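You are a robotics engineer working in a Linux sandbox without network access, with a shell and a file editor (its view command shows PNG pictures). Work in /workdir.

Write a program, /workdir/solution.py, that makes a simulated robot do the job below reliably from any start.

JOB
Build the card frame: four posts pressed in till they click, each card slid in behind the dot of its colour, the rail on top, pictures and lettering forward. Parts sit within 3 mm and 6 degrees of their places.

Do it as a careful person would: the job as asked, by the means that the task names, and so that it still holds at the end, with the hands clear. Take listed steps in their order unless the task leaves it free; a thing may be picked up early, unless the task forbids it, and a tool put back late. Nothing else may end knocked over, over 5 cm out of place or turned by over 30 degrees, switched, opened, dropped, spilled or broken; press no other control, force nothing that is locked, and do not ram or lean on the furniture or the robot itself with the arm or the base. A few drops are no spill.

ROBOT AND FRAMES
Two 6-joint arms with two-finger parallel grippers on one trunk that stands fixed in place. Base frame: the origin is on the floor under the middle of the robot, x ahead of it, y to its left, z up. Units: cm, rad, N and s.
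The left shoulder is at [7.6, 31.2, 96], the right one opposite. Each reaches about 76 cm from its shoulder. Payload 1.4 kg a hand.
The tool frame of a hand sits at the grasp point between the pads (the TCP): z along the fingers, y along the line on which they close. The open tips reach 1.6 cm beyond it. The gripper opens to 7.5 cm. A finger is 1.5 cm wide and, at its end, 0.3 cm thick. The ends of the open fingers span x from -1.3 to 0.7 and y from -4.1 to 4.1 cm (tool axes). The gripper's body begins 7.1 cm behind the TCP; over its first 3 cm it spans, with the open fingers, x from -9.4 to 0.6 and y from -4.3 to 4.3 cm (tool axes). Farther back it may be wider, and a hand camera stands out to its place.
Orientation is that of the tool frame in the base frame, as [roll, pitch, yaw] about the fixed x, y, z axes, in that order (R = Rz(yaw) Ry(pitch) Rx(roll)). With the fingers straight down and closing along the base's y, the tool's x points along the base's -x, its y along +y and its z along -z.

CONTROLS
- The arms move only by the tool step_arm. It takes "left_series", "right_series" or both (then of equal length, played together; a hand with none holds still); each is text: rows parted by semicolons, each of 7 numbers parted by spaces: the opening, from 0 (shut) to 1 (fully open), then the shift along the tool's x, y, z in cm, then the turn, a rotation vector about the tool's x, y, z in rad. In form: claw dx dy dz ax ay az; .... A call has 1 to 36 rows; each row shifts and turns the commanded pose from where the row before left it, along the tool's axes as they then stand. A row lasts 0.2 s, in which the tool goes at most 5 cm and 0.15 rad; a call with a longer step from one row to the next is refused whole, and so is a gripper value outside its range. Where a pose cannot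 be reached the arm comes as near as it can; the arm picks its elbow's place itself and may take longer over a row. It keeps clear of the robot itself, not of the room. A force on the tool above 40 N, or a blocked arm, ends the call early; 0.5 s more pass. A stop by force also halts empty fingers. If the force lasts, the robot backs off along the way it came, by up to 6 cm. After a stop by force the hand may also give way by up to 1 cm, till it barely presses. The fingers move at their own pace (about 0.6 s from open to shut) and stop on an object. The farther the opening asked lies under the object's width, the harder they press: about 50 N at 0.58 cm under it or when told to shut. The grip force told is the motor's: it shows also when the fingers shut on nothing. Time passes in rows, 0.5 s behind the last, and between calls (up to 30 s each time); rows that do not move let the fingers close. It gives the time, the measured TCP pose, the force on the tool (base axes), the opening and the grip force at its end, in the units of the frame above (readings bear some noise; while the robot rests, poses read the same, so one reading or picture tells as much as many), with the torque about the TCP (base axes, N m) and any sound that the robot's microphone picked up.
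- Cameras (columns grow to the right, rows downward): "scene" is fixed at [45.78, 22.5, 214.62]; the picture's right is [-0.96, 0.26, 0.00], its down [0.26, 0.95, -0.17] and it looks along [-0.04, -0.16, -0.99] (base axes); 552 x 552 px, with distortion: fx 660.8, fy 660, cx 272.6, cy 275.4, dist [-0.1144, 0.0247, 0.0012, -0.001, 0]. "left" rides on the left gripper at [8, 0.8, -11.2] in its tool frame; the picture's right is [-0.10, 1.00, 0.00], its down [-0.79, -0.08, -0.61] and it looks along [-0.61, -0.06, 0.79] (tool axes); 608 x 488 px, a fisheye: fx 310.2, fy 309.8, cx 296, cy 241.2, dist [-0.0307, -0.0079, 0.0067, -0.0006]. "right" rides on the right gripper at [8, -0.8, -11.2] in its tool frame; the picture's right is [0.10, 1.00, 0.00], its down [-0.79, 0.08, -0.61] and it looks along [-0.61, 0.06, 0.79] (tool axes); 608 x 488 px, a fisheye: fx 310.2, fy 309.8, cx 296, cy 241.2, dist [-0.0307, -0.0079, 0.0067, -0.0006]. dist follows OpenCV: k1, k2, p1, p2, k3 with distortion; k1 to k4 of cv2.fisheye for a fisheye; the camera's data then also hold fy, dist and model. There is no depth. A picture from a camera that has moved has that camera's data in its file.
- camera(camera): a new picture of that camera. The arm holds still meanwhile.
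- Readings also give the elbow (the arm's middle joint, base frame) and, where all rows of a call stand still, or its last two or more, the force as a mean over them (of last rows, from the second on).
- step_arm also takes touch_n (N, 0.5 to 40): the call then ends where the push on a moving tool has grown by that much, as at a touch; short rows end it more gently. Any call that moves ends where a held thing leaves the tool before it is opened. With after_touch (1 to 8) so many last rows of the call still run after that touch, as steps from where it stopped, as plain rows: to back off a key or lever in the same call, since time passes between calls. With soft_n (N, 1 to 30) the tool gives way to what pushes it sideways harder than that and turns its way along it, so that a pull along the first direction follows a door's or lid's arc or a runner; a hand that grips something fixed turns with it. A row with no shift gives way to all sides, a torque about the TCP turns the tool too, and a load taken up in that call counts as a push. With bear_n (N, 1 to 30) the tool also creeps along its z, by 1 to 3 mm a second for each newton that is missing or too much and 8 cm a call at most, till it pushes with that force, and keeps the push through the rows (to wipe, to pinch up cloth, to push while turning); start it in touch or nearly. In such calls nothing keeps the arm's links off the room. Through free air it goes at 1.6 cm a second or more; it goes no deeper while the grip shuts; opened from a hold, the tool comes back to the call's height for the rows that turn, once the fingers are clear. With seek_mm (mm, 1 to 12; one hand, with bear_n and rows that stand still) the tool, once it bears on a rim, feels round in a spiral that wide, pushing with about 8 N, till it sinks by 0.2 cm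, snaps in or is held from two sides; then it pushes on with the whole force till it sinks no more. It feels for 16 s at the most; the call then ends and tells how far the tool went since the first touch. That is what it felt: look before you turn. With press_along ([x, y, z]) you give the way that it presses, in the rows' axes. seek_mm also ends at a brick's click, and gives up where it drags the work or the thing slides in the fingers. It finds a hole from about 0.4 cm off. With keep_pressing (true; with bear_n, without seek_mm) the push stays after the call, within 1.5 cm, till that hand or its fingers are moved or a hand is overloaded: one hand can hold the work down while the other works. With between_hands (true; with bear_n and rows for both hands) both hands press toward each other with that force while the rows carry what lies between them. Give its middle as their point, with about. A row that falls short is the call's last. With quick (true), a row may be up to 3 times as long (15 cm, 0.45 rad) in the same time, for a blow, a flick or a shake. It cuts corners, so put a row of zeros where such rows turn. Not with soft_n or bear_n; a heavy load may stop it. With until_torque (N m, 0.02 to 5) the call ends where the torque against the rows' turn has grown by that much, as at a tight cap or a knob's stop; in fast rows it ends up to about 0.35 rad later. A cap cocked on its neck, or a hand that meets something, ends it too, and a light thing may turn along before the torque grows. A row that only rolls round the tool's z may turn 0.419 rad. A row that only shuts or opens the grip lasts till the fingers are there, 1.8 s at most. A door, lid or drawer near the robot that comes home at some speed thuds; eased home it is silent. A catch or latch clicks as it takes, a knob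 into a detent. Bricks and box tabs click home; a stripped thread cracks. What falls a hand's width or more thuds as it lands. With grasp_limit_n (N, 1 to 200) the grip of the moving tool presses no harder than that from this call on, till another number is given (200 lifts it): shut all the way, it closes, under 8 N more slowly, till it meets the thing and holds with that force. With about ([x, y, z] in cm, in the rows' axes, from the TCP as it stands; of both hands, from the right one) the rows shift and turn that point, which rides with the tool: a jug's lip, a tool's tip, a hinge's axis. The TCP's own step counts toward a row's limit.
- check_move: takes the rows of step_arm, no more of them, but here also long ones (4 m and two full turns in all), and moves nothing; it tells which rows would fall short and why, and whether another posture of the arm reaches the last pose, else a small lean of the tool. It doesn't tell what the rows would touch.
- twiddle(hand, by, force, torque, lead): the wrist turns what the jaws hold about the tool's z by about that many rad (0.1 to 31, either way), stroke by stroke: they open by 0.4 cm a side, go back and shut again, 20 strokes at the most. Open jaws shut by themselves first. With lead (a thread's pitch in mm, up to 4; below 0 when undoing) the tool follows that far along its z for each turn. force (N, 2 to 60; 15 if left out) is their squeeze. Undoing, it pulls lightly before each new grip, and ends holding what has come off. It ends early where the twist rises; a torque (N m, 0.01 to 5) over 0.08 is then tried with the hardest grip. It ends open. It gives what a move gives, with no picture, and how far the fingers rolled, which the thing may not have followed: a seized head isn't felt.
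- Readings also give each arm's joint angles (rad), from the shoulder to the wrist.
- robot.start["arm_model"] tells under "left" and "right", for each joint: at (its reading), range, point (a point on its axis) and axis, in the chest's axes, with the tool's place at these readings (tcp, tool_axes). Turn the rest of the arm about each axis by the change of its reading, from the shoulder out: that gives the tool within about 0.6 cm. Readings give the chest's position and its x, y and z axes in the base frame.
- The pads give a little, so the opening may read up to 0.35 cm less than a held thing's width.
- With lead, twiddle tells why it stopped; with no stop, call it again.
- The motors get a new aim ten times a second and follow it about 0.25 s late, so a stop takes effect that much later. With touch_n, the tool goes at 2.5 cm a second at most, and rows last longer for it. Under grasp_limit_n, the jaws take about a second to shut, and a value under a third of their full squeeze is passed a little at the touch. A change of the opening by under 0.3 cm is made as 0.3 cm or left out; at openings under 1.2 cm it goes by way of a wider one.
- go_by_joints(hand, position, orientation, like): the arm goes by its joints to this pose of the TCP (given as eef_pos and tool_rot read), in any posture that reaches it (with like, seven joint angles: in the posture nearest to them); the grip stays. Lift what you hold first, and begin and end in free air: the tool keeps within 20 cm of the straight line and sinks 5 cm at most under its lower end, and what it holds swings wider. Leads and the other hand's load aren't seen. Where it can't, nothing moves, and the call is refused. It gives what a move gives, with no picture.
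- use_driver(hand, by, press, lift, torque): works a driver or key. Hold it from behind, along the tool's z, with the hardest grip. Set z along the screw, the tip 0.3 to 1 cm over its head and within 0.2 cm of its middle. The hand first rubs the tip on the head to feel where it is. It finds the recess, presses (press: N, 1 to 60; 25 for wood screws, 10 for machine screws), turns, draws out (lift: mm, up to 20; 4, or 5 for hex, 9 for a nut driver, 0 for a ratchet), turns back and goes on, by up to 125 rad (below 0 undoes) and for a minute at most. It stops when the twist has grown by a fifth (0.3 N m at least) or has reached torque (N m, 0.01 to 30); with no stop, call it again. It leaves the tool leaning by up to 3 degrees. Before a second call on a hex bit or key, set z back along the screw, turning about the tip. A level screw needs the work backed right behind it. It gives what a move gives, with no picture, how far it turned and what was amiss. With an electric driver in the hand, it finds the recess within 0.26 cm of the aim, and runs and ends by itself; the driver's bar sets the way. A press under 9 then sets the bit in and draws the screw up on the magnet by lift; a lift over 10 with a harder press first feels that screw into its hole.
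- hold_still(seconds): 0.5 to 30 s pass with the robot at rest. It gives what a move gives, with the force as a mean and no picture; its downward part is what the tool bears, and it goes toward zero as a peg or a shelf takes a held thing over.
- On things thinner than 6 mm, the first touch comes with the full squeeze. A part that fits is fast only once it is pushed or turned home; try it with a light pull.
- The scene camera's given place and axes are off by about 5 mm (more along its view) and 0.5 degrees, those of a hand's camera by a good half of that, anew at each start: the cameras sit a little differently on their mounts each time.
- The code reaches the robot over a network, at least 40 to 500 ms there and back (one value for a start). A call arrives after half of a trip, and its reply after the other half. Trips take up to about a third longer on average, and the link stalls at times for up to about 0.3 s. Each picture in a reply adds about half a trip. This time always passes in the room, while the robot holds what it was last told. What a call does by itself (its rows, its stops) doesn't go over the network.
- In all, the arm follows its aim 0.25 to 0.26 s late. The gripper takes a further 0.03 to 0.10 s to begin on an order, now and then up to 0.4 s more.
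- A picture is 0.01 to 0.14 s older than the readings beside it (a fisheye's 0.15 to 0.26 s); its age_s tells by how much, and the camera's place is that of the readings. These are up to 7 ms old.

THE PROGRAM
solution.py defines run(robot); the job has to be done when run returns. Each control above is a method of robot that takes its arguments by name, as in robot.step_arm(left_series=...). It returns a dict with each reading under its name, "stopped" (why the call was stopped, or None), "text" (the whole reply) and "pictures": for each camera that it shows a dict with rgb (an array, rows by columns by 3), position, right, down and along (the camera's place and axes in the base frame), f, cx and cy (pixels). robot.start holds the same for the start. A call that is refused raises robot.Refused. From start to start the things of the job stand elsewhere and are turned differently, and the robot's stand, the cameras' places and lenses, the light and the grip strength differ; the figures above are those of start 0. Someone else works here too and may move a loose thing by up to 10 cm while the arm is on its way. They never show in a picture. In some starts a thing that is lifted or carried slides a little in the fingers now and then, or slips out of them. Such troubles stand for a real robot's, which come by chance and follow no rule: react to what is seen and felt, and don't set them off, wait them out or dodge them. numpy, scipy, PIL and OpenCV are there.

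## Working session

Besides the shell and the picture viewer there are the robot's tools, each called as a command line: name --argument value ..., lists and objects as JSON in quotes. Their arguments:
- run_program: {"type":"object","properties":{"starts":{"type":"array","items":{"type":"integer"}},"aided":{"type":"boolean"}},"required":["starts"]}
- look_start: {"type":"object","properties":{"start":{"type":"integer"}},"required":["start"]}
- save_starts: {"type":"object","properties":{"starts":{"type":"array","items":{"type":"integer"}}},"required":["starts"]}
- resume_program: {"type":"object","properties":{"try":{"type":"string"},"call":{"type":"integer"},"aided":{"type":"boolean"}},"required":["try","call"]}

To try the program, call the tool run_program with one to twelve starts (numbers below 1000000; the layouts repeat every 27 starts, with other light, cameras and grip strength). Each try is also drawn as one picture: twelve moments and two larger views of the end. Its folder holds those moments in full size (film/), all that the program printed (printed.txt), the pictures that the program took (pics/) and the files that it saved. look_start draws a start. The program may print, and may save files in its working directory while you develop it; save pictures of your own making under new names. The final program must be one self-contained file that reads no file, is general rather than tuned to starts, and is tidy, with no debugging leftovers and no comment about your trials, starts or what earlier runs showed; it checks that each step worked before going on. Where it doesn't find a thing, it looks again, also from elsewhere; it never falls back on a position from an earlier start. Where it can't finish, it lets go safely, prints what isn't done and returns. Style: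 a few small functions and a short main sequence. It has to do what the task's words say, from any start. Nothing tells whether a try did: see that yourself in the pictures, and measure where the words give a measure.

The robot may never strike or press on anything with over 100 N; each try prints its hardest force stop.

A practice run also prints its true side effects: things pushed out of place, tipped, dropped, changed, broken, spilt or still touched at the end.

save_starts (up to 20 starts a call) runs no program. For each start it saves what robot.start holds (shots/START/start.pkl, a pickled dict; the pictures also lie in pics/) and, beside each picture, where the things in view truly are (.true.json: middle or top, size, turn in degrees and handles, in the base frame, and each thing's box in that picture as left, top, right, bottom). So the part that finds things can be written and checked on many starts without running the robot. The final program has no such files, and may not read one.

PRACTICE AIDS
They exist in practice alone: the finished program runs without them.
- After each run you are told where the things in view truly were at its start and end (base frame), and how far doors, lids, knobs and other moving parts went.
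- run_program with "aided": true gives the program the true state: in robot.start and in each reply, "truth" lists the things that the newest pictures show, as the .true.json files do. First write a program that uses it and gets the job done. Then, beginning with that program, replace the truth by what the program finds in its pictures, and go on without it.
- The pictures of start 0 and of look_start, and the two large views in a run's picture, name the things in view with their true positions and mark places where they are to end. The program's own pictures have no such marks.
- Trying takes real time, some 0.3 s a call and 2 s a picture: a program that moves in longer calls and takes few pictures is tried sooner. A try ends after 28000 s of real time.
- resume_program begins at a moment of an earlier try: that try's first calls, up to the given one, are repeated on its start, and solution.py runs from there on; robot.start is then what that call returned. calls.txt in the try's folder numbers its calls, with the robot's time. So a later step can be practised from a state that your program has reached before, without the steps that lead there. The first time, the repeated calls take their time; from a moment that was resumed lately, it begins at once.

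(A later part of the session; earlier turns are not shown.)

```bash
cd /workdir && python3 sm.py 023 | cut -c1-420
```

```text
runs/023_start0 
  P4.2 l p9: peck 
  ASIDE 
  DRAG base 
  P12.6 l p0: peck 
  DRAG base 
  P-4.2 l p4: peck 
  DRAG base 
  P-12.6 l p20: peck 
  DRAG base 
  R0.0 r p2: peck z-0.11 t414 
  DRAG base 
  G-8.4 r p5: peck z-0.08 t495 
  DRAG base 
  B8.4 r p44: peck z-0.08 t574 
  RAIL0.0 l p2: h.52 h.56 peck h.55 peck z0.00 t638
runs/023_start3 
  P-4.2 l p0: peck 
  P-12.6 l p0: peck 
  P4.2 l p2: peck 
  P12.6 l p9: peck 
  ASIDE 
  DRAG base 
  SETBACK the card is not where it was 
  TRUTH [('base', 39.2, 7.5, 76.1, -85.0, 0), ('card', 57.6, -17.6, 81.1, -91.0, 5), ('card', 51.3, -15.1, 81.1, -91.0, 0), ('card', 45.3, -17.4, 81.1, -91.0, 0), ('rail', 42.1, 57.7, 75.8, 74.0, 0), ('post', 38.8, 11.7, 82.5, -84.0, 0), ('post', 39.6, 3.3, 82.5, -84.0, 0), ('post', 38.0, 20.1, 82.5, -85.0, 0), ('post', 40.3, -5.0, 82.5, -85.0, 0), ('hold', 45.2, 34.7, 76.1, -83.0, 0)] 
  DRAG base 
  DRAG card 
  SETBACK the card is not where it was 
  TRUTH [('base', 39.8, 7.4, 76.1, -89.0, 0), ('card', 54.9, -20.2, 81.1, -108.0, 0), ('card', 49.9, -16.2, 81.1, -108.0, 0), ('card', 43.4, -16.6, 81.1, -108.0, 0), ('rail', 42.1, 57.7, 75.8, 74.0, 0), ('post', 39.8, 11.6, 82.5, -89.0, 0), ('post', 39.9, 3.2, 82.5, -89.0, 0), ('post', 39.7, 20.0, 82.5, -89.0, 0), ('post', 40.0, -5.2, 82.5, -89.0, 0), ('hold', 45.2, 34.7, 76.1, -83.0, 0)] 
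  DRAG base h.77 peck h.79 peck peck 
  G-8.4 l p3: 
  SETBACK the base is not where it was 
  TRUTH [('base', 37.1, 13.0, 76.1, -91.0, 0), ('card', 25.2, 47.5, 99.0, -1.0, 14), ('card', 49.9, -16.2, 81.1, -108.0, 0), ('card', 43.4, -16.6, 81.1, -108.0, 0), ('rail', 42.1, 57.7, 75.8, 74.0, 0), ('post', 37.2, 17.2, 82.5, -91.0, 0), ('post', 37.0, 8.8, 82.5, -91.0, 0), ('post', 37.4, 25.6, 82.5, -92.0, 0), ('post', 36.8, 0.4, 82.5, -91.0, 0), ('hold', 45.2, 34.7, 76.1, -83.0, 0)] h.77 peck h.79 peck h.77 peck 
  G-8.4 l p2: h.79 
  SETBACK the base is not where it was 
  TRUTH [('base', 34.6, 17.8, 76.1, -94.0, 0), ('card', 25.3, 47.3, 99.1, -1.0, 5), ('card', 49.9, -16.2, 81.1, -108.0, 0), ('card', 43.4, -16.6, 81.1, -108.0, 0), ('rail', 42.1, 57.7, 75.8, 74.0, 0), ('post', 34.9, 22.0, 82.5, -93.0, 0), ('post', 34.3, 13.7, 82.5, -93.0, 0), ('post', 35.4, 30.4, 82.5, -94.0, 0), ('post', 33.7, 5.3, 82.5, -94.0, 0), ('hold', 45.6, 36.8, 76.1, -97.0, 0)] h.67 h.62 peck h.61 peck h.63 
  G-8.4 l p5: h.73 
  SETBACK the base is not where it was 
  TRUTH [('base', 14.6, 42.5, 3.7, 110.0, 103), ('card', 26.2, 47.5, 98.8, -1.0, 6), ('card', 27.6, 12.3, 0.3, -94.0, 90), ('card', 43.4, -16.6, 81.1, -108.0, 0), ('rail', 42.9, 60.8, 75.8, 75.0, 0), ('post', 10.3, 36.4, 2.2, 110.0, 103), ('post', 7.3, 44.3, 2.2, 110.0, 103), ('post', 13.2, 28.5, 2.2, 110.0, 103), ('post', 4.4, 52.1, 2.2, 110.0, 103), ('hold', 45.5, 38.8, 76.1, -110.0, 0)] 
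  SETBACK cannot find the base 
  TRUTH [('base', 14.6, 42.5, 3.7, 110.0, 103), ('card', 26.2, 48.0, 98.5, 0.0, 5), ('card', 27.6, 12.3, 0.3, -94.0, 90), ('card', 43.4, -16.6, 81.1, -108.0, 0), ('rail', 42.9, 60.8, 75.8, 75.0, 0), ('post', 10.3, 36.4, 2.2, 110.0, 103), ('post', 13.2, 28.5, 2.2, 110.0, 103), ('hold', 45.5, 38.8, 76.1, -110.0, 0)] 
  SETBACK cannot find the base 
  TRUTH [('base', 14.6, 42.5, 3.7, 110.0, 103), ('card', 26.2, 48.1, 98.6, 0.0, 6), ('card', 27.6, 12.3, 0.3, -94.0, 90), ('card', 43.4, -16.6, 81.1, -108.0, 0), ('rail', 42.9, 60.8, 75.8, 75.0, 0), ('post', 10.3, 36.4, 2.2, 110.0, 103), ('post', 13.2, 28.5, 2.2, 110.0, 103), ('hold', 45.5, 38.8, 76.1, -110.0, 0)] 
  SETBACK cannot find the base peck peck h.79 peck h.74 peck h.67 peck h.68 peck h.66 peck h.71 peck h.73 peck h.78 peck h.77 peck h.77 peck h.76 peck h.73 peck h.78 peck h.80 peck
runs/023_start5 
  P-4.2 l p7: h.52>.91SLID[ 1.3 0. 1.79 -0.02 0.31 -0.05] 
  SETBACK the left arm was stopped (stopped in row 7 (left hand): the held thing left the tool; the commanded pose is now the measured one) 
  DROP post left [ 50.49 1.03 89.23 9.98 143.07 -3.59] 60.4 
  TRUTH [('base', 52.2, -3.5, 76.1, -98.0, 0), ('card', 50.7, -28.6, 81.1, -83.0, 0), ('card', 44.4, -26.9, 81.1, -83.0, 0), ('card', 38.8, -30.0, 81.1, -83.0, 0), ('rail', 36.8, -3.8, 75.8, -92.0, 0), ('post', 52.7, 0.6, 82.6, -98.0, 0), ('post', 52.0, 27.1, 82.4, -78.0, 0), ('post', 43.3, 19.5, 82.4, -78.0, 0), ('post', 53.1, 21.6, 82.4, -78.0, 0), ('hold', 44.6, -28.1, 76.3, -83.0, 0), ('hold', 47.7, 23.3, 76.1, -
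  P-4.2 l p7: h.79 peck h.77 peck h.74 peck h.78 
  SETBACK the base is not where it was 
  TRUTH [('base', 55.6, -3.9, 76.1, -112.0, 0), ('card', 50.7, -28.6, 81.1, -83.0, 0), ('card', 44.4, -26.9, 81.1, -83.0, 0), ('card', 38.8, -30.0, 81.1, -83.0, 0), ('rail', 36.8, -3.8, 75.8, -92.0, 0), ('post', 58.0, -0.4, 82.8, -112.0, 9), ('post', 25.2, 48.3, 99.8, -89.0, 25), ('post', 43.3, 19.5, 82.4, -78.0, 0), ('post', 53.1, 21.6, 82.4, -78.0, 0), ('hold', 44.6, -28.1, 76.3, -83.0, 0), ('hold', 47.7, 23.3, 76.
  P4.2 l p2: h.72 peck peck peck peck 
  ASIDE 
  SETBACK the left arm was stopped (stopped in row 7 (left hand): the held thing left the tool; the commanded pose is now the measured one) 
  DROP rail left [ 35.74 -3.56 79.55 120.79 118.76 -15.9 ] 252.1 
  TRUTH [('base', 55.6, -3.9, 76.1, -111.0, 0), ('card', 50.7, -28.6, 81.1, -83.0, 0), ('card', 44.4, -26.9, 81.1, -83.0, 0), ('card', 38.8, -30.0, 81.1, -83.0, 0), ('rail', 36.6, -3.4, 75.8, -92.0, 0), ('post', 57.9, -0.3, 82.8, -112.0, 8), ('post', 54.1, -7.8, 82.5, -112.0, 0), ('post', 43.3, 19.5, 82.4, -78.0, 0), ('post', 53.1, 21.6, 82.4, -78.0, 0), ('hold', 44.6, -28.1, 76.3, -83.0, 0), ('hold', 47.7, 23.3, 76.
  ASIDE 
  DRAG base 
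  P12.6 r p0: h.75 h.79 peck 
  P-12.6 l p0: h.68 h.68 peck h.67 peck 
  P-4.2 l p0: peck 
  R-0.0 r p1: peck z-0.10 t538 
  B8.4 r p1: h.79 peck z-0.11 t588 
  G-8.4 r p5: peck z-0.11 t639 
  RAIL0.0 l p3: h.57 h.59 peck h.58 peck h.56 peck z0.03 t703
runs/023_start6 
  P-4.2 l p8: peck peck 
  ASIDE 
  DRAG base 
  P-12.6 l p0: peck 
  P4.2 l p2: h.70 peck 
  DRAG base 
  P12.6 l p13: h.74 h.71 peck h.74 peck 
  DRAG base 
  B8.4 r p2: peck peck peck peck peck z-0.04 t414 
  R0.0 r p2: peck z-0.11 t457 
  G-8.4 r p8: h.74 peck h.73 peck z-0.03 t509 
  RAIL-0.0 l p1: h.78 peck h.80 peck z0.02 t568
runs/023_start7 
  P-4.2 r p1: peck 
  P-12.6 l p0: peck peck 
  P4.2 r p9: peck 
  P12.6 r p18: peck 
  B8.4 r p4: h.79 h.78 peck h.79 peck h.78 peck h.80 peck h.78 peck h.78 peck h.78 peck z-0.03 t307 
  R0.0 r p9: h.77 h.74 peck z-0.14 t352 
  G-8.4 r p13: h.75 peck z-0.13 t399 
  RAIL0.0 r p0: 
  SETBACK the rail is not where it was 
  TRUTH [('base', 41.9, -14.2, 76.1, -81.0, 0), ('card', 40.6, -5.8, 82.3, -81.0, 0), ('card', 41.9, -14.1, 82.3, -81.0, 0), ('card', 43.2, -22.6, 82.3, -80.0, 0), ('rail', 27.8, -1.9, 75.8, -96.0, 0), ('post', 39.9, -1.8, 82.5, -81.0, 0), ('post', 43.9, -26.6, 82.5, -81.0, 0), ('post', 41.2, -10.1, 82.5, -81.0, 0), ('post', 42.5, -18.4, 82.5, -80.0, 0), ('hold', 36.8, -38.7, 76.3, -80.0, 0)] 
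  RAIL0.0 r p2: peck z0.01 t459
runs/023_start9 
  P-4.2 l p14: peck 
  ASIDE 
  DRAG base 
  P-12.6 l p0: h.79 h.78 peck peck 
  DRAG base 
  P4.2 l p8: peck 
  DRAG base 
  P12.6 l p21: peck 
  DRAG base 
  DRAG card 
  B8.4 r p3: h.77 peck z-0.07 t443 
  DRAG base 
  R0.0 r p5: h.72 h.74 peck z-0.07 t513 
  DRAG base 
  G-8.4 r p294: 
  SETBACK the card or its place is out of reach 
  TRUTH [('base', 43.5, -2.7, 76.1, -94.0, 0), ('card', 58.3, -30.5, 81.1, -102.0, 0), ('card', 43.5, -2.8, 82.3, -93.0, 0), ('card', 43.0, -11.0, 82.3, -94.0, 0), ('rail', 48.2, 44.3, 75.8, 68.0, 0), ('post', 44.2, 9.9, 82.5, 86.0, 0), ('post', 42.7, -15.3, 82.5, -94.0, 0), ('post', 43.7, 1.5, 82.5, -93.0, 0), ('post', 43.2, -6.9, 82.5, -93.0, 0), ('hold', 52.6, -28.2, 76.3, -102.0, 0), ('hold', 48.6, 22.0, 76.1, -9
  DRAG base 
  G-8.4 r p296: 
  SETBACK the card or its place is out of reach 
  TRUTH [('base', 43.5, -2.7, 76.1, -93.0, 0), ('card', 58.3, -30.5, 81.1, -102.0, 0), ('card', 43.5, -2.7, 82.3, -93.0, 0), ('card', 43.1, -11.1, 82.3, -93.0, 0), ('rail', 48.2, 44.3, 75.8, 68.0, 0), ('post', 44.2, 9.9, 82.5, 87.0, 0), ('post', 42.8, -15.3, 82.5, -93.0, 0), ('post', 43.7, 1.5, 82.5, -93.0, 0), ('post', 43.3, -6.9, 82.5, -93.0, 0), ('hold', 52.6, -28.2, 76.3, -102.0, 0), ('hold', 48.6, 22.0, 76.1, -9
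  DRAG base 
  G-8.4 r p298: 
  SETBACK the card or its place is out of reach 
  TRUTH [('base', 43.6, -2.7, 76.1, -93.0, 0), ('card', 58.3, -30.5, 81.1, -102.0, 0), ('card', 43.6, -2.7, 82.3, -93.0, 0), ('card', 43.2, -11.0, 82.3, -92.0, 0), ('rail', 48.2, 44.3, 75.8, 68.0, 0), ('post', 44.1, 9.9, 82.5, 87.0, 0), ('post', 43.0, -15.3, 82.5, -93.0, 0), ('post', 43.8, 1.5, 82.5, -92.0, 0), ('post', 43.4, -6.9, 82.5, -92.0, 0), ('hold', 52.6, -28.2, 76.3, -102.0, 0), ('hold', 48.6, 22.0, 76.1, -9
  G-8.4 r p298: 
  SETBACK the card or its place is out of reach 
  TRUTH [('base', 43.6, -2.7, 76.1, -93.0, 0), ('card', 58.3, -30.5, 81.1, -102.0, 0), ('card', 43.6, -2.7, 82.3, -93.0, 0), ('card', 43.2, -11.0, 82.3, -92.0, 0), ('rail', 48.2, 44.3, 75.8, 68.0, 0), ('post', 44.1, 9.9, 82.5, 87.0, 0), ('post', 43.0, -15.3, 82.5, -93.0, 0), ('post', 43.8, 1.5, 82.5, -92.0, 0), ('post', 43.4, -6.9, 82.5, -92.0, 0), ('hold', 52.6, -28.2, 76.3, -102.0, 0), ('hold', 48.6, 22.0, 76.1, -9
  G-8.4 r p298: 
  SETBACK the card or its place is out of reach 
  TRUTH [('base', 43.6, -2.7, 76.1, -93.0, 0), ('card', 58.3, -30.5, 81.1, -102.0, 0), ('card', 43.6, -2.7, 82.3, -93.0, 0), ('card', 43.2, -11.0, 82.3, -92.0, 0), ('rail', 48.2, 44.3, 75.8, 68.0, 0), ('post', 44.1, 9.9, 82.5, 87.0, 0), ('post', 43.0, -15.3, 82.5, -93.0, 0), ('post', 43.8, 1.5, 82.5, -92.0, 0), ('post', 43.4, -6.9, 82.5, -92.0, 0), ('hold', 52.6, -28.2, 76.3, -102.0, 0), ('hold', 48.6, 22.0, 76.1, -9
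  G-8.4 r p298: 
  SETBACK the card or its place is out of reach 
  TRUTH [('base', 43.6, -2.7, 76.1, -93.0, 0), ('card', 58.3, -30.5, 81.1, -102.0, 0), ('card', 43.6, -2.7, 82.3, -93.0, 0), ('card', 43.2, -11.0, 82.3, -92.0, 0), ('rail', 48.2, 44.3, 75.8, 68.0, 0), ('post', 44.1, 9.9, 82.5, 87.0, 0), ('post', 43.0, -15.3, 82.5, -93.0, 0), ('post', 43.8, 1.5, 82.5, -92.0, 0), ('post', 43.4, -6.9, 82.5, -92.0, 0), ('hold', 52.6, -28.2, 76.3, -102.0, 0), ('hold', 48.6, 22.0, 76.1, -9
  G-8.4 r p298: 
  SETBACK the card or its place is out of reach 
  TRUTH [('base', 43.6, -2.7, 76.1, -93.0, 0), ('card', 58.3, -30.5, 81.1, -102.0, 0), ('card', 43.6, -2.7, 82.3, -93.0, 0), ('card', 43.2, -11.0, 82.3, -92.0, 0), ('rail', 48.2, 44.3, 75.8, 68.0, 0), ('post', 44.1, 9.9, 82.5, 87.0, 0), ('post', 43.0, -15.3, 82.5, -93.0, 0), ('post', 43.8, 1.5, 82.5, -92.0, 0), ('post', 43.4, -6.9, 82.5, -92.0, 0), ('hold', 52.6, -28.2, 76.3, -102.0, 0), ('hold', 48.6, 22.0, 76.1, -9
  G-8.4 r p298: 
  SETBACK the card or its place is out of reach
```

```bash
cd /workdir && ls && wc -l geo.py mod.py see.py find.py kin.py arm.py plan.py job.py hook.py build.py && cat geo.py mod.py
```

```text
__pycache__
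arm.py
arm0.py
build.py
dd.py
dl.py
dr.sh
dry.py
dv.py
ex.py
find.py
fit0.py
fit5.pkl
geo.py
geo0.py
head.txt
hook.py
ims.pkl
job.py
kin.py
ld.py
mod.py
mod0.py
mont.py
old4
pics
plan.py
plot.py
res.pkl
runs
see.py
shots
sm.py
sol_019.py
solution.py
st.py
start0
t1.py
t10.py
t11.py
t12.py
t13.py
t14.py
t15.py
t16.py
t17.py
t18.py
t19.py
t2.py
t20.py
t21.py
t22.py
t23.py
t24.py
t25.py
t26.py
t27.py
t28.py
t29.py
t3.py
t30.py
t31.py
t32.py
t33.py
t34.py
t35.py
t4.py
t5.py
t6.py
t7.py
t8.py
t9.py
tab.py
up.py
v
  136 geo.py
   85 mod.py
  178 see.py
  112 find.py
   43 kin.py
  130 arm.py
  166 plan.py
  571 job.py
   59 hook.py
   10 build.py
 1490 total
import collections
import itertools

import cv2
import numpy as np
from scipy.spatial import ConvexHull
from scipy.spatial.transform import Rotation

def log(*a): print(*a, file=open('log.txt', 'a'), flush=True)  # DEV
np.set_printoptions(precision=2, suppress=True, linewidth=200)  # DEV
# ---------------------------------------------------------------- poses (cm, degrees)


def pose(at=(0, 0, 0), turn=(0, 0, 0)):
    """A 4x4 pose from a position and a rotation vector; many of them from arrays of these."""
    at, turn = np.broadcast_arrays(at, np.radians(turn))
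    m = np.zeros(at.shape[:-1] + (4, 4))
    m[..., :3, :3] = Rotation.from_rotvec(turn.reshape(-1, 3).copy()).as_matrix().reshape(at.shape + (3,))
    m[..., :3, 3], m[..., 3, 3] = at, 1
    return m


def vector(m):
    """Position and rotation vector of a pose, in one array."""
    return np.r_[m[:3, 3], Rotation.from_matrix(m[:3, :3]).as_rotvec(degrees=True)]


def moved(m, points):
    """The points as one pose, or each of many poses, places them."""
    shift = m[:3, 3] if m.ndim == 2 else m[..., None, :3, 3]
    return np.asarray(points, float) @ np.swapaxes(m[..., :3, :3], -1, -2) + shift


def twist(a, b):
    """The shift and turn, in the base frame's axes, that lead from pose a to pose b."""
    return np.r_[b[:3, 3] - a[:3, 3], vector(b @ inverse(a))[3:]]


def twisted(m, t):
    out = pose(turn=t[3:]) @ m
    out[:3, 3] = m[:3, 3] + t[:3]
    return out


def raised(m, height):
    return pose(np.multiply.outer(height, (0, 0, 1))) @ m


def unit(v):
    return v / (norm(v)[..., None] + 1e-12)


def norm(v):
    return np.linalg.norm(v, axis=-1)


def dot(a, b):
    return (a * b).sum(-1)


def product(*axes):
    return np.array(list(itertools.product(*axes)), float)


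inverse = np.linalg.inv

# ---------------------------------------------------------------- shapes

DARK, WOOD, RED, GREEN, BLUE, BRASS, PAINT, GREY, HOLE, ANY = range(10)


class Solid:
    """A convex piece: its face planes, and points on its edges with the normals of the faces that meet there."""

    def __init__(self, corners, stuff, edged=True, rounding=0.0):
        self.corners, self.stuff, self.rounding = np.array(corners, float), stuff, rounding
        self.planes = np.unique(ConvexHull(self.corners).equations.round(5) + 0.0, axis=0)
        on = abs(self.corners @ self.planes[:, :3].T + self.planes[:, 3]) < 1e-3
        edges = []
        for i, j in itertools.combinations(range(len(self.planes)) if edged else (), 2):
            ends = self.corners[on[:, i] & on[:, j]]
            if len(ends) == 2:
                count = int(7 * norm(ends[1] - ends[0]) ** 0.6)
                edges += [[p, self.planes[i, :3], self.planes[j, :3]] for p in np.linspace(*ends, count + 2)[1:-1]]
        self.edges = np.array(edges).reshape(-1, 3, 3)


def box(x, y, z, stuff, **options):
    return Solid(product(*[s if np.ndim(s) else (-s, s) for s in (x, y, z)]), stuff, **options)


class Mark:
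    """A flat mark that faces up: points on its rim, each with the face's normal and the way out of the mark."""

    def __init__(self, at, size, stuff):
        self.at, self.stuff, self.rounding = np.array(at, float), stuff, 0.0
        if np.ndim(size):
            ways = [(np.array(w), np.array(w)[[1, 0, 2]]) for w in ((1, 0, 0), (-1, 0, 0), (0, 1, 0), (0, -1, 0))]
            rim = [((out + s * along) * (*size, 0), out) for out, along in ways for s in (-0.5, 0, 0.5)]
        else:
            ways = [np.array([np.cos(a), np.sin(a), 0]) for a in np.arange(20) * np.pi / 10]
            rim = [(size * out, out) for out in ways]
        self.edges = np.array([[self.at + p, (0, 0, 1), out] for p, out in rim], float)


class Thing:
    """A rigid thing in a tree of things. `slack` tells how far its pose may be off, along and about its own axes."""

    def __init__(self, name, parent, local, slack, solids=(), marks=(), lies=((0, 0, 0),)):
        self.name, self.parent, self.local = name, parent, local
        self.slack, self.solids, self.marks = slack, list(solids), list(marks)
        self.lies, self.seats = pose(turn=lies), []     # how it can lie on the table, and what it may drop into
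        corners = np.vstack([s.corners for s in solids] or [np.zeros(3)])
        self.low, self.high = corners.min(0), corners.max(0)
        self.middle, self.half = (self.low + self.high) / 2, (self.high - self.low) / 2

    @property
    def world(self):
        return self.local if self.parent is None else self.parent.world @ self.local

    @world.setter
    def world(self, m):
        self.local = m if self.parent is None else inverse(self.parent.world) @ m

    def line(self):
        """This thing and all that carry it."""
        return [self] + (self.parent.line() if self.parent else [])

    def skin(self):
        """Points all over the box that holds the thing."""
        grid = product(*[np.linspace(a, b, int((b - a) / 1.6) + 2) for a, b in zip(self.low, self.high)])
        return grid[((grid == self.low) | (grid == self.high)).any(1)]

    def distance(self, points):
        """At least how far these points lie outside that box."""
        return (abs(moved(inverse(self.world), points) - self.middle) - self.half).max(-1)
from geo import *

TABLE = 75.0
SOCKETS, BAYS = (-12.6, -4.2, 4.2, 12.6), (-8.4, 0.0, 8.4)
POST_SEATS = [(x, y, 2.2) for y in (-5, 5) for x in (-2.8, 2.8)]
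CARD_SEATS = [(1.2, -6, 1.0), (-1.2, 0, 1.0), (1.2, 6, 1.0)]
DECK, POST_HEIGHT, TENON, PIN, CARD_HEIGHT = 2.2, 10.4, 1.1, 1.2, 10.2

NOWHERE = pose((0, 0, 1000))
FIXED = (0, 0, 0, 0, 0, 0)
SEATED = (0.02, 0.02, 0.02, 0.3, 0.3, 0.5)
HALF_TURN = pose(turn=(0, 0, 180))


def make_base():
    marks = [Mark((x, -2.2, DECK + 0.03), 0.8, PAINT) for x in BAYS] + [Mark((x, 0, DECK), (0.43, 0.62), HOLE) for x in SOCKETS]
    return Thing("base", None, NOWHERE, FIXED, [box(15, 3.5, (0, DECK), DARK, rounding=0.17)], marks)


def make_rail():
    marks = [Mark((x, 0, 1.7), 0.3, HOLE) for x in SOCKETS]
    solids = [box(15, 1.2, (0, 1.7), DARK, rounding=0.05)]
    return Thing("rail", None, NOWHERE, FIXED, solids, marks, [(0, 0, 0), (90, 0, 0)])


def make_post(holder, seat):
    section = [(0.42, 0), (1, 0), (1, POST_HEIGHT), (0.68, POST_HEIGHT), (0.42, POST_HEIGHT - 0.8)]
    cheeks = [Solid([(x, side * y, z) for x in (-0.85, 0.85) for y, z in section], WOOD) for side in (-1, 1)]
    pin = box(0.25, 0.25, (POST_HEIGHT, POST_HEIGHT + PIN), BRASS, edged=False)
    rest = [box(0.4, 0.42, (0, POST_HEIGHT), WOOD, edged=False), box(0.35, 0.45, (-TENON, 0), WOOD, edged=False), pin]
    return Thing("post", holder, pose(seat), SEATED, cheeks + rest, lies=[(-90, 0, 0), (0, 90, 0)])


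def make_card(holder, seat):
    solids = [box(3.7, 0.35, (0, CARD_HEIGHT), PAINT, rounding=0.06)]
    return Thing("card", holder, pose(seat), SEATED, solids, lies=[(90, 0, 0)])


def make_holder(name, plate, seats, collar):
    """A plate (half length, half width, height) with a collar of that measure round each seat."""
    collars = [box((x - collar[0], x + collar[0]), (y - collar[1], y + collar[1]), (plate[2], collar[2]), WOOD)
               for x, y, _ in seats]
    return Thing(name, None, NOWHERE, FIXED, [box(*plate[:2], (0, plate[2]), WOOD, rounding=0.1)] + collars)


def make_finger(hand, side):
    tip = [(x, y, 1.6) for x in (0.65, -0.35) for y in (0, 0.3)]
    knee = [(x, y, -1.1) for x in (0.65, -2.8) for y in (0, 0.75)]
    root = [(x, y, -6.2) for x in (0.65, -8) for y in (0.45, 3)]
    return Thing("finger", hand, np.eye(4), FIXED, [Solid(np.array(tip + knee) * (1, side, 1), GREY),
                                                    Solid(np.array(knee + root) * (1, side, 1), GREY, edged=False)])


def make_hand():
    body = [box((-9.4, 0.7), 4.3, (-8, -6.2), GREY, edged=False), box((-9.4, 1), 5.5, (-14, -8), GREY, edged=False)]
    return Thing("hand", None, np.eye(4), (0.6, 0.6, 0.6, 2, 2, 2), body)


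def make_trunk():
    """The plate that carries the arms, and their shoulders."""
    spans = [((-10, 17.5), 44, (70, 88)), ((0, 12.5), (23, 37), (70, 100.5)), ((0, 12.5), (-37, -23), (70, 100.5))]
    return [Thing("trunk", None, np.eye(4), FIXED, [box(*span, GREY, edged=False)]) for span in spans]


def on_table(thing, shift=0.2, turn=0.7):
    """The slack of a thing that may have slid on the table by that much."""
    upward = abs(thing.world[2, :3]) > 0.7
    return np.r_[~upward * shift, upward * turn]


def in_grip(load, shift, turn):
    """The slack of a load that may have slid between the pads by that much."""
    across = abs(load.local[1, :3]) > 0.7
    return np.r_[np.where(across, 0.04, shift), np.where(across, turn, 0.3)]


def lowered(thing, m):
    """These poses, shifted up or down till the thing touches the table."""
    return raised(m, TABLE - moved(m, thing.skin())[..., 2].min(-1))


def resting(thing, m):
    """The pose nearest to this one in which the thing lies flat on the table."""
    up = m[:3, :3] @ np.round(m[2, :3] / 1.4)
    return lowered(thing, twisted(m, np.r_[0, 0, 0, np.degrees(np.cross(up, (0, 0, 1)))]))
```

```bash
cd /workdir && cat see.py find.py
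```

```text
from mod import *

# ---------------------------------------------------------------- pictures

HUES = {DARK: (-35, 13, 0.1), WOOD: (-62, 12, 0.1), RED: (-5, 14, 0.3), GREEN: (-138, 28, 0.15),
        BLUE: (120, 28, 0.15), BRASS: (-70, 14, 0.4)}    # hue, its spread, least saturation


def camera_pose(picture):
    m = pose(picture["position"])
    m[:3, :3] = Rotation.from_matrix(np.array([picture[k] for k in ("right", "down", "along")]).T).as_matrix()
    return m


class View:
    """A picture, with the thing that stands for its camera, and with its colours divided by those of `white`."""

    def __init__(self, picture, camera, white=1):
        self.data, self.camera, self.f = picture, camera, picture["f"]
        self.rgb = np.asarray(picture["rgb"])[:, :, :3].astype(np.float32) / np.float32(white)

    def table_colour(self):
        spots = moved(inverse(self.camera.world), np.mgrid[30:56, -60:60, TABLE:TABLE + 1].reshape(3, -1).T)
        seen = self.read(spots[None, self.shows(spots)])[0] if self.shows(spots).sum() > 100 else self.rgb.reshape(-1, 3)
        seen = seen[seen.max(1) <= max(250, np.median(seen.max(1)))]
        return np.median(seen[seen[:, 2] >= np.percentile(seen[:, 2], 60)], axis=0)

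    def pixels(self, points):
        x, y, z = np.moveaxis(points, -1, 0)
        k = self.data["dist"]
        if self.data["model"] == "fisheye":
            r = np.hypot(x, y) + 1e-9
            t = np.minimum(np.arctan2(r, z), 1.3)
            s = t * np.polyval([k[3], k[2], k[1], k[0], 1], t * t) / r
            u, v = x * s, y * s
        else:
            x, y = x / z, y / z
            r2 = np.minimum(x * x + y * y, 1)
            s = np.polyval([k[4], k[1], k[0], 1], r2)
            u = x * s + 2 * k[2] * x * y + k[3] * (r2 + 2 * x * x)
            v = y * s + 2 * k[3] * x * y + k[2] * (r2 + 2 * y * y)
        return np.stack([self.f * u + self.data["cx"], self.data["fy"] * v + self.data["cy"]], -1)

    def shows(self, points):
        uv = self.pixels(points)
        inside = (uv > 5).all(-1) & (uv < np.array(self.rgb.shape[1::-1]) - 6).all(-1)
        return inside & (unit(points)[..., 2] > 0.55)

    def read(self, points):
        """The colours at a grid of points (rows x columns x 3, in the camera's frame)."""
        return cv2.remap(self.rgb, self.pixels(points).astype(np.float32), None, cv2.INTER_CUBIC,
                         borderMode=cv2.BORDER_REPLICATE)


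def likeness(colours):
    """How well each colour fits each kind of stuff, from 0 to 1; the stuff is the last axis."""
    r, g, b = np.moveaxis(np.log(np.maximum(colours, 0) + 0.03), -1, 0)
    hue, saturation = np.degrees(np.arctan2(b - g, r - g)), np.hypot(b - g, r - g)
    out = [np.exp(-0.5 * (((hue - h + 180) % 360 - 180) / spread) ** 2) * np.clip(saturation / least - 0.7, 0, 1)
           for h, spread, least in HUES.values()]
    grey = np.clip(-2 * g - 0.8, 0, 1) * np.clip(2 - 5 * saturation, 0, 1)
    return np.stack(out + [np.max(out[RED:BLUE + 1], 0), grey, np.clip(-2 * g - 1.6, 0, 1), 0 * g], -1)


def cast(solids, rays):
    """Distance to, and index of, the first of these (solid, pose) that each ray from the origin meets."""
    depth, first = np.full(len(rays), np.inf), np.full(len(rays), -1)
    for i, (solid, m) in enumerate(solids):
        normals = solid.planes[:, :3] @ m[:3, :3].T
        slope = normals @ rays.T + 1e-12
        t = (normals @ m[:3, 3] - solid.planes[:, 3])[:, None] / slope
        near = np.where(slope < 0, t, 0).max(0)
        hit = (near < np.where(slope > 0, t, np.inf).min(0)) & (near < depth)
        depth[hit], first[hit] = near[hit], i
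    return depth, first


class Outline:
    """The edges of the things as a view should show them, and where it does show edges like them."""

    def __init__(self, view, things, reach, only=None):
        eye = inverse(view.camera.world)
        rows, solids = [np.zeros((0, 13))], []
        for n, thing in enumerate(things):
            m = eye @ thing.world
            solids += [(s, m) for s in thing.solids]
            for piece in thing.solids + thing.marks if only is None or only in thing.line() else ():
                p, a, b = moved(m, piece.edges[:, 0]), *np.moveaxis(piece.edges[:, 1:] @ m[:3, :3].T, 1, 0)
                ray, along, mark = unit(p), unit(np.cross(a, b)), isinstance(piece, Mark)
                keep = dot(a, ray) < -0.3 if mark else np.minimum(dot(a, ray), dot(b, ray)) < 0
                out = unit(np.cross(along, ray))
                out *= np.sign(dot(out, b if mark else a + b))[:, None]
                keep &= abs(dot(along, ray)) < 0.97
                inset = piece.rounding * np.maximum(dot(a + b, out) - 1, 0)
                sharp = 2 * mark + (dot(a, b) < 0.5) * (not mark)
                rows.append(np.c_[p, out, piece.edges[:, 0], np.tile([n, piece.stuff], (len(p), 1)), sharp, inset][keep])
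        rows = np.vstack(rows)
        rows = rows[view.shows(rows[:, :3])]
        rows = rows[cast(solids, unit(rows[:, :3]))[0] > norm(rows[:, :3]) - 0.08]
        ray, out, far, stuff = unit(rows[:, :3]), rows[:, 3:6], norm(rows[:, :3]), rows[:, 10].astype(int)
        stuffs = np.array([s.stuff for s, _ in solids] + [ANY])
        inner = stuffs[cast(solids, unit(ray - 2 / view.f * out))[1]]
        beyond, outer = cast(solids, unit(ray + 2 / view.f * out))
        outer, mark = stuffs[outer], rows[:, 11] == 2
        keep = (beyond > far - 0.7) & (mark | (inner == stuff)) & ((outer != stuff) | (rows[:, 11] == 1))
        self.point, self.out, self.local = (rows[:, :3] - out * rows[:, 12:])[keep], out[keep], rows[keep, 6:9]
        self.thing, self.stuff, self.behind = rows[keep, 9].astype(int), stuff[keep], outer[keep]
        self.things, self.view, self.counts = things, view, np.where(self.stuff == self.behind, 0.1, 1)
        self.offset, self.weight = self.search(reach) if keep.any() else np.zeros((2, 0, 3))

    def search(self, reach):
        """For each edge point the three likeliest edges across it: their offsets (pixels) and weights."""
        s = np.arange(-reach - 2.5, reach + 2.6, 0.5)
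        ray, n = unit(self.point), np.arange(len(self.point))[:, None]
        across = ray[:, None] + s[:, None] * self.out[:, None] / self.view.f
        colours = sum(self.view.read(across + k * np.cross(ray, self.out)[:, None] / self.view.f) for k in (-1, 0, 1)) / 3
        slope = norm(colours[:, 4:] - colours[:, :-4])[:, 2:-2]
        before, at, after = slope[:, :-2], slope[:, 1:-1], slope[:, 2:]
        inside, outside = colours[:, 1:-9], colours[:, 9:-1]
        contrast = np.clip(at / (norm(inside) + norm(outside) + 0.2) * 16 - 0.2, 0, 1)
        weight = contrast * ((at > before) & (at >= after))
        best = np.argsort(-weight, axis=1)[:, :min(8, reach)]
        before, at, after, weight = before[n, best], at[n, best], after[n, best], weight[n, best]
        own, other = likeness(inside[n, best]), likeness(outside[n, best])
        stuff, behind, k = self.stuff[:, None], self.behind[:, None], np.arange(best.shape[1])
        fits = np.where(behind == ANY, 1 - 0.9 * other[n, k, stuff], 0.2 + 0.8 * np.sqrt(other[n, k, behind]))
        weight = weight * (0.03 + np.sqrt(own[n, k, stuff])) * np.where(behind == stuff, 0.4, 1) * fits
        offset = s[5:-5][best] + 0.25 * (after - before) / np.maximum(2 * at - before - after, 1e-9)
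        best = np.argsort(-weight, axis=1)[:, :3]
        return offset[n, best], weight[n, best]

    def slopes(self, node):
        """How many pixels each edge point moves across its edge as the node shifts or turns."""
        m = inverse(self.view.camera.world) @ node.world
        out = self.out * (self.view.f / norm(self.point))[:, None]
        share = np.array([node in t.line() for t in self.things], float)[self.thing] - (node in self.view.camera.line())
        return share[:, None] * np.c_[out @ m[:3, :3], np.radians(np.cross(self.point - m[:3, 3], out) @ m[:3, :3])]

    def found(self):
        """For each edge point, from 0 to 1, whether the picture shows its edge right there."""
        return (np.minimum(2.5 * self.weight, 1) * np.exp(-self.offset ** 2 / 3)).max(1, initial=0)

    def agreement(self, *things):
        """Which share of these things' edges the picture bears out, silhouettes counting most, and of how many."""
        counts = self.counts * np.isin(self.thing, [self.things.index(t) for t in things])
        share = counts * norm(self.point) ** -1.5
        return self.found() @ share / (share.sum() + 1e-9), counts.sum()


def solve(slopes, offset, weight, prior, start, blurs):
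    """Move from start to the parameters (in units of their slack) that best lay the edges on the picture's."""
    x = start
    for blur in blurs:
        pull = weight * np.exp(-0.5 * ((offset - (slopes @ x)[:, None]) / blur) ** 2)
        total = pull.sum(1) + 0.15
        pull = pull / total[:, None] / (4 * blur ** 2)
        x = np.linalg.solve(slopes.T @ (slopes * pull.sum(1)[:, None]) + np.eye(len(x)),
                            slopes.T @ (pull * offset).sum(1) - prior)
    return np.log(total).sum() / 4 - 0.5 * ((x + prior) ** 2).sum(), x


def fit(views, things, free, reaches, starts=1, only=None):
    """Adjust the poses of the free things, each within its slack, till the model's edges lie on the pictures'."""
    first, slack = [t.local for t in free], np.concatenate([t.slack for t in free])
    chance = np.random.default_rng(0)
    for reach in reaches:
        lines = [Outline(view, things, reach, only) for view in views]
        slopes = np.vstack([np.hstack([o.slopes(t) for t in free]) for o in lines]) * slack
        offset, weight = np.vstack([o.offset for o in lines]), np.vstack([o.weight for o in lines])
        prior = np.concatenate([vector(inverse(m) @ t.local) for m, t in zip(first, free)])
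        prior = np.divide(prior, slack, out=0 * prior, where=slack > 0)
        finest = max(reach / 10, 0.6)
        tries = [(0 * prior, np.geomspace(blur, finest, 10)) for blur in (reach / 2, finest)]
        tries += [(chance.normal(size=len(prior)), np.geomspace(reach / 4, finest, 8)) for _ in range(starts - 1)]
        x = max((solve(slopes, offset, weight, prior, *t) for t in tries), key=lambda result: result[0])[1]
        for thing, step in zip(free, (x * slack).reshape(-1, 6)):
            thing.local = thing.local @ pose(step[:3], step[3:])
        starts = 1
from see import *

# ---------------------------------------------------------------- finding things

CELL = 0.25
GRID = np.moveaxis(np.mgrid[18:76:CELL, -72:72:CELL], 0, -1)


def family(thing, things):
    return [t for t in things if thing in t.line()]


def from_above(view, height):
    """The view's colours on a level plane over the table, as a map; black where it does not show."""
    points = moved(inverse(view.camera.world), np.dstack([GRID, np.full(GRID.shape[:2], TABLE + height)]))
    return view.read(points) * view.shows(points)[..., None]


def blobs(view, half, height, stuff):
    """Where rectangles of this stuff and half size lie at that height: the four likeliest poses on the table."""
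    colours = from_above(view, height)
    share = likeness(colours)[..., stuff] * np.clip(4 - 4 * colours[..., 1] / (0.7 if stuff == DARK else 1.3), 0, 1)
    span = int((norm(half) + 1) / CELL)
    cells, scores = np.moveaxis(np.mgrid[-span:span + 1, -span:span + 1], 0, -1) * CELL, []
    for yaw in range(0, 180, 4):
        outside = (abs(cells @ pose(turn=(0, 0, yaw))[:2, :2]) - half).max(-1)
        inner, ring = outside < 0, (outside > 0.25) & (outside < 1.25)
        scores.append(cv2.filter2D(np.sqrt(share), -1, inner / inner.sum() - ring / ring.sum()))
    score, yaws, found = np.max(scores, 0), 4 * np.argmax(scores, 0), []
    for _ in range(4):
        best = np.unravel_index(score.argmax(), score.shape)
        found.append(pose((*GRID[best], TABLE), (0, 0, yaws[best])))
        score[norm(GRID - GRID[best]) < 4] = -1
    return found


def agreement(view, things, thing):
    """How well the view bears out a thing and what it carries, from 0 to 1; less where little of them shows."""
    share, count = Outline(view, things, 3, thing).agreement(*family(thing, things))
    return share * min(count / 50, 1)


def support(lines, thing, slack):
    """How well outlines bear out a thing's place, by the edges that would tell a move like the slack; 1 if none."""
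    telling = np.concatenate([np.minimum(norm(o.slopes(thing) * slack), 30) * o.counts for o in lines])
    return (np.concatenate([o.found() for o in lines]) @ telling + 30) / (telling.sum() + 30)


def guesses(view, thing):
    """Where the view suggests that a thing lies on the table, in any way that it can."""
    for lie in thing.lies:
        lie = lowered(thing, lie @ pose(-thing.middle))
        top, half = moved(lie, thing.solids[0].corners)[:, 2].max() - TABLE, abs(lie[:2, :3]) @ thing.half
        for spot in blobs(view, half, top, thing.solids[0].stuff):
            yield from (raised(spot @ turn @ lie, -TABLE) for turn in (np.eye(4), HALF_TURN))


def find(view, thing, things):
    """Search the view for a thing, in its seats and on the table; if it is there, put its model there."""
    results, heading = [(0.68, thing.parent, thing.local)], thing.world[:3, 0]
    others = [t for t in things if thing not in t.line()]
    for parent, local in thing.seats + [(None, m) for m in guesses(view, thing)]:
        thing.parent, thing.local = parent, local
        thing.slack = (0.1, 0.1, 0.6, 2, 2, 1) if parent else on_table(thing, 0.5, 2)
        fit([view], things, [thing], (6, 3), starts=4, only=thing)
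        if parent or all(t.distance(moved(thing.world, thing.middle)) > 0 for t in others):
            score = agreement(view, things, thing) + 0.02 * thing.world[:3, 0] @ heading
            results.append((score + 0.15 * bool(parent), parent, thing.local))
    log("find", thing.name, np.array([r[0] for r in results]))  # DEV
    best = int(np.argmax([result[0] for result in results]))
    _, thing.parent, thing.local = results[best]
    thing.slack = SEATED if thing.parent else on_table(thing)
    return best > 0


def hold(views, things, load):
    """How well the views bear out a load's pose, by those of its edges that would tell a slide."""
    lines = [Outline(view, things, 3, load) for view in views]
    telling = np.concatenate([np.minimum(norm(o.slopes(load) * in_grip(load, 1, 8)), 8) * o.counts for o in lines])
    return np.concatenate([o.found() for o in lines]) @ telling / (telling.sum() + 20)


def search_grip(views, things, load):
    """Try whether the load has slid in the fingers: straight down, and if that does not fit, turned as well."""
    held, down = load.local, unit(-load.parent.world[2, :3] * (1, 0, 1))
    results = [(hold(views, things, load) + 0.03, held)]
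    for turn in (0, -12, 12, -26, 26):
        for drop in (0, 0.9, 1.8, 2.7, 3.6):
            load.local, load.slack = pose(drop * down, (0, turn, 0)) @ held, in_grip(load, 0.7, 6)
            fit(views, things, [load], (14, 6, 3), starts=3, only=load)
            results.append((hold(views, things, load), load.local))
        score, load.local = max(results, key=lambda result: result[0])
        if score > 0.6:
            break
    load.slack = in_grip(load, 0.3, 3)
    log("hold %.2f %.2f %d" % (results[0][0] - 0.03, score, len(results)), *(["SLID", vector(load.local @ inverse(held))] if load.local is not held else []))  # DEV
    return load.local is not held


def colours(view, things, thing, xs, ys, zs):
    """The colours at those points of a grid on the thing which the view shows unhidden."""
    eye = inverse(view.camera.world)
    points = moved(eye @ thing.world, product(xs, ys, zs))
    depth = cast([(s, eye @ t.world) for t in things for s in t.solids], unit(points))[0]
    return list(view.read(points[None])[0][view.shows(points) & (depth > norm(points) - 0.1)])


def bare_table(view):
    """A map of where the view shows nothing but table."""
    top = from_above(view, 0)
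    bare = (top.max(-1) < 1.25 * top.min(-1)) & (top[..., 1] > 0.5)
    return cv2.blur(bare.astype(np.float32), (13, 13)) > 0.9
```

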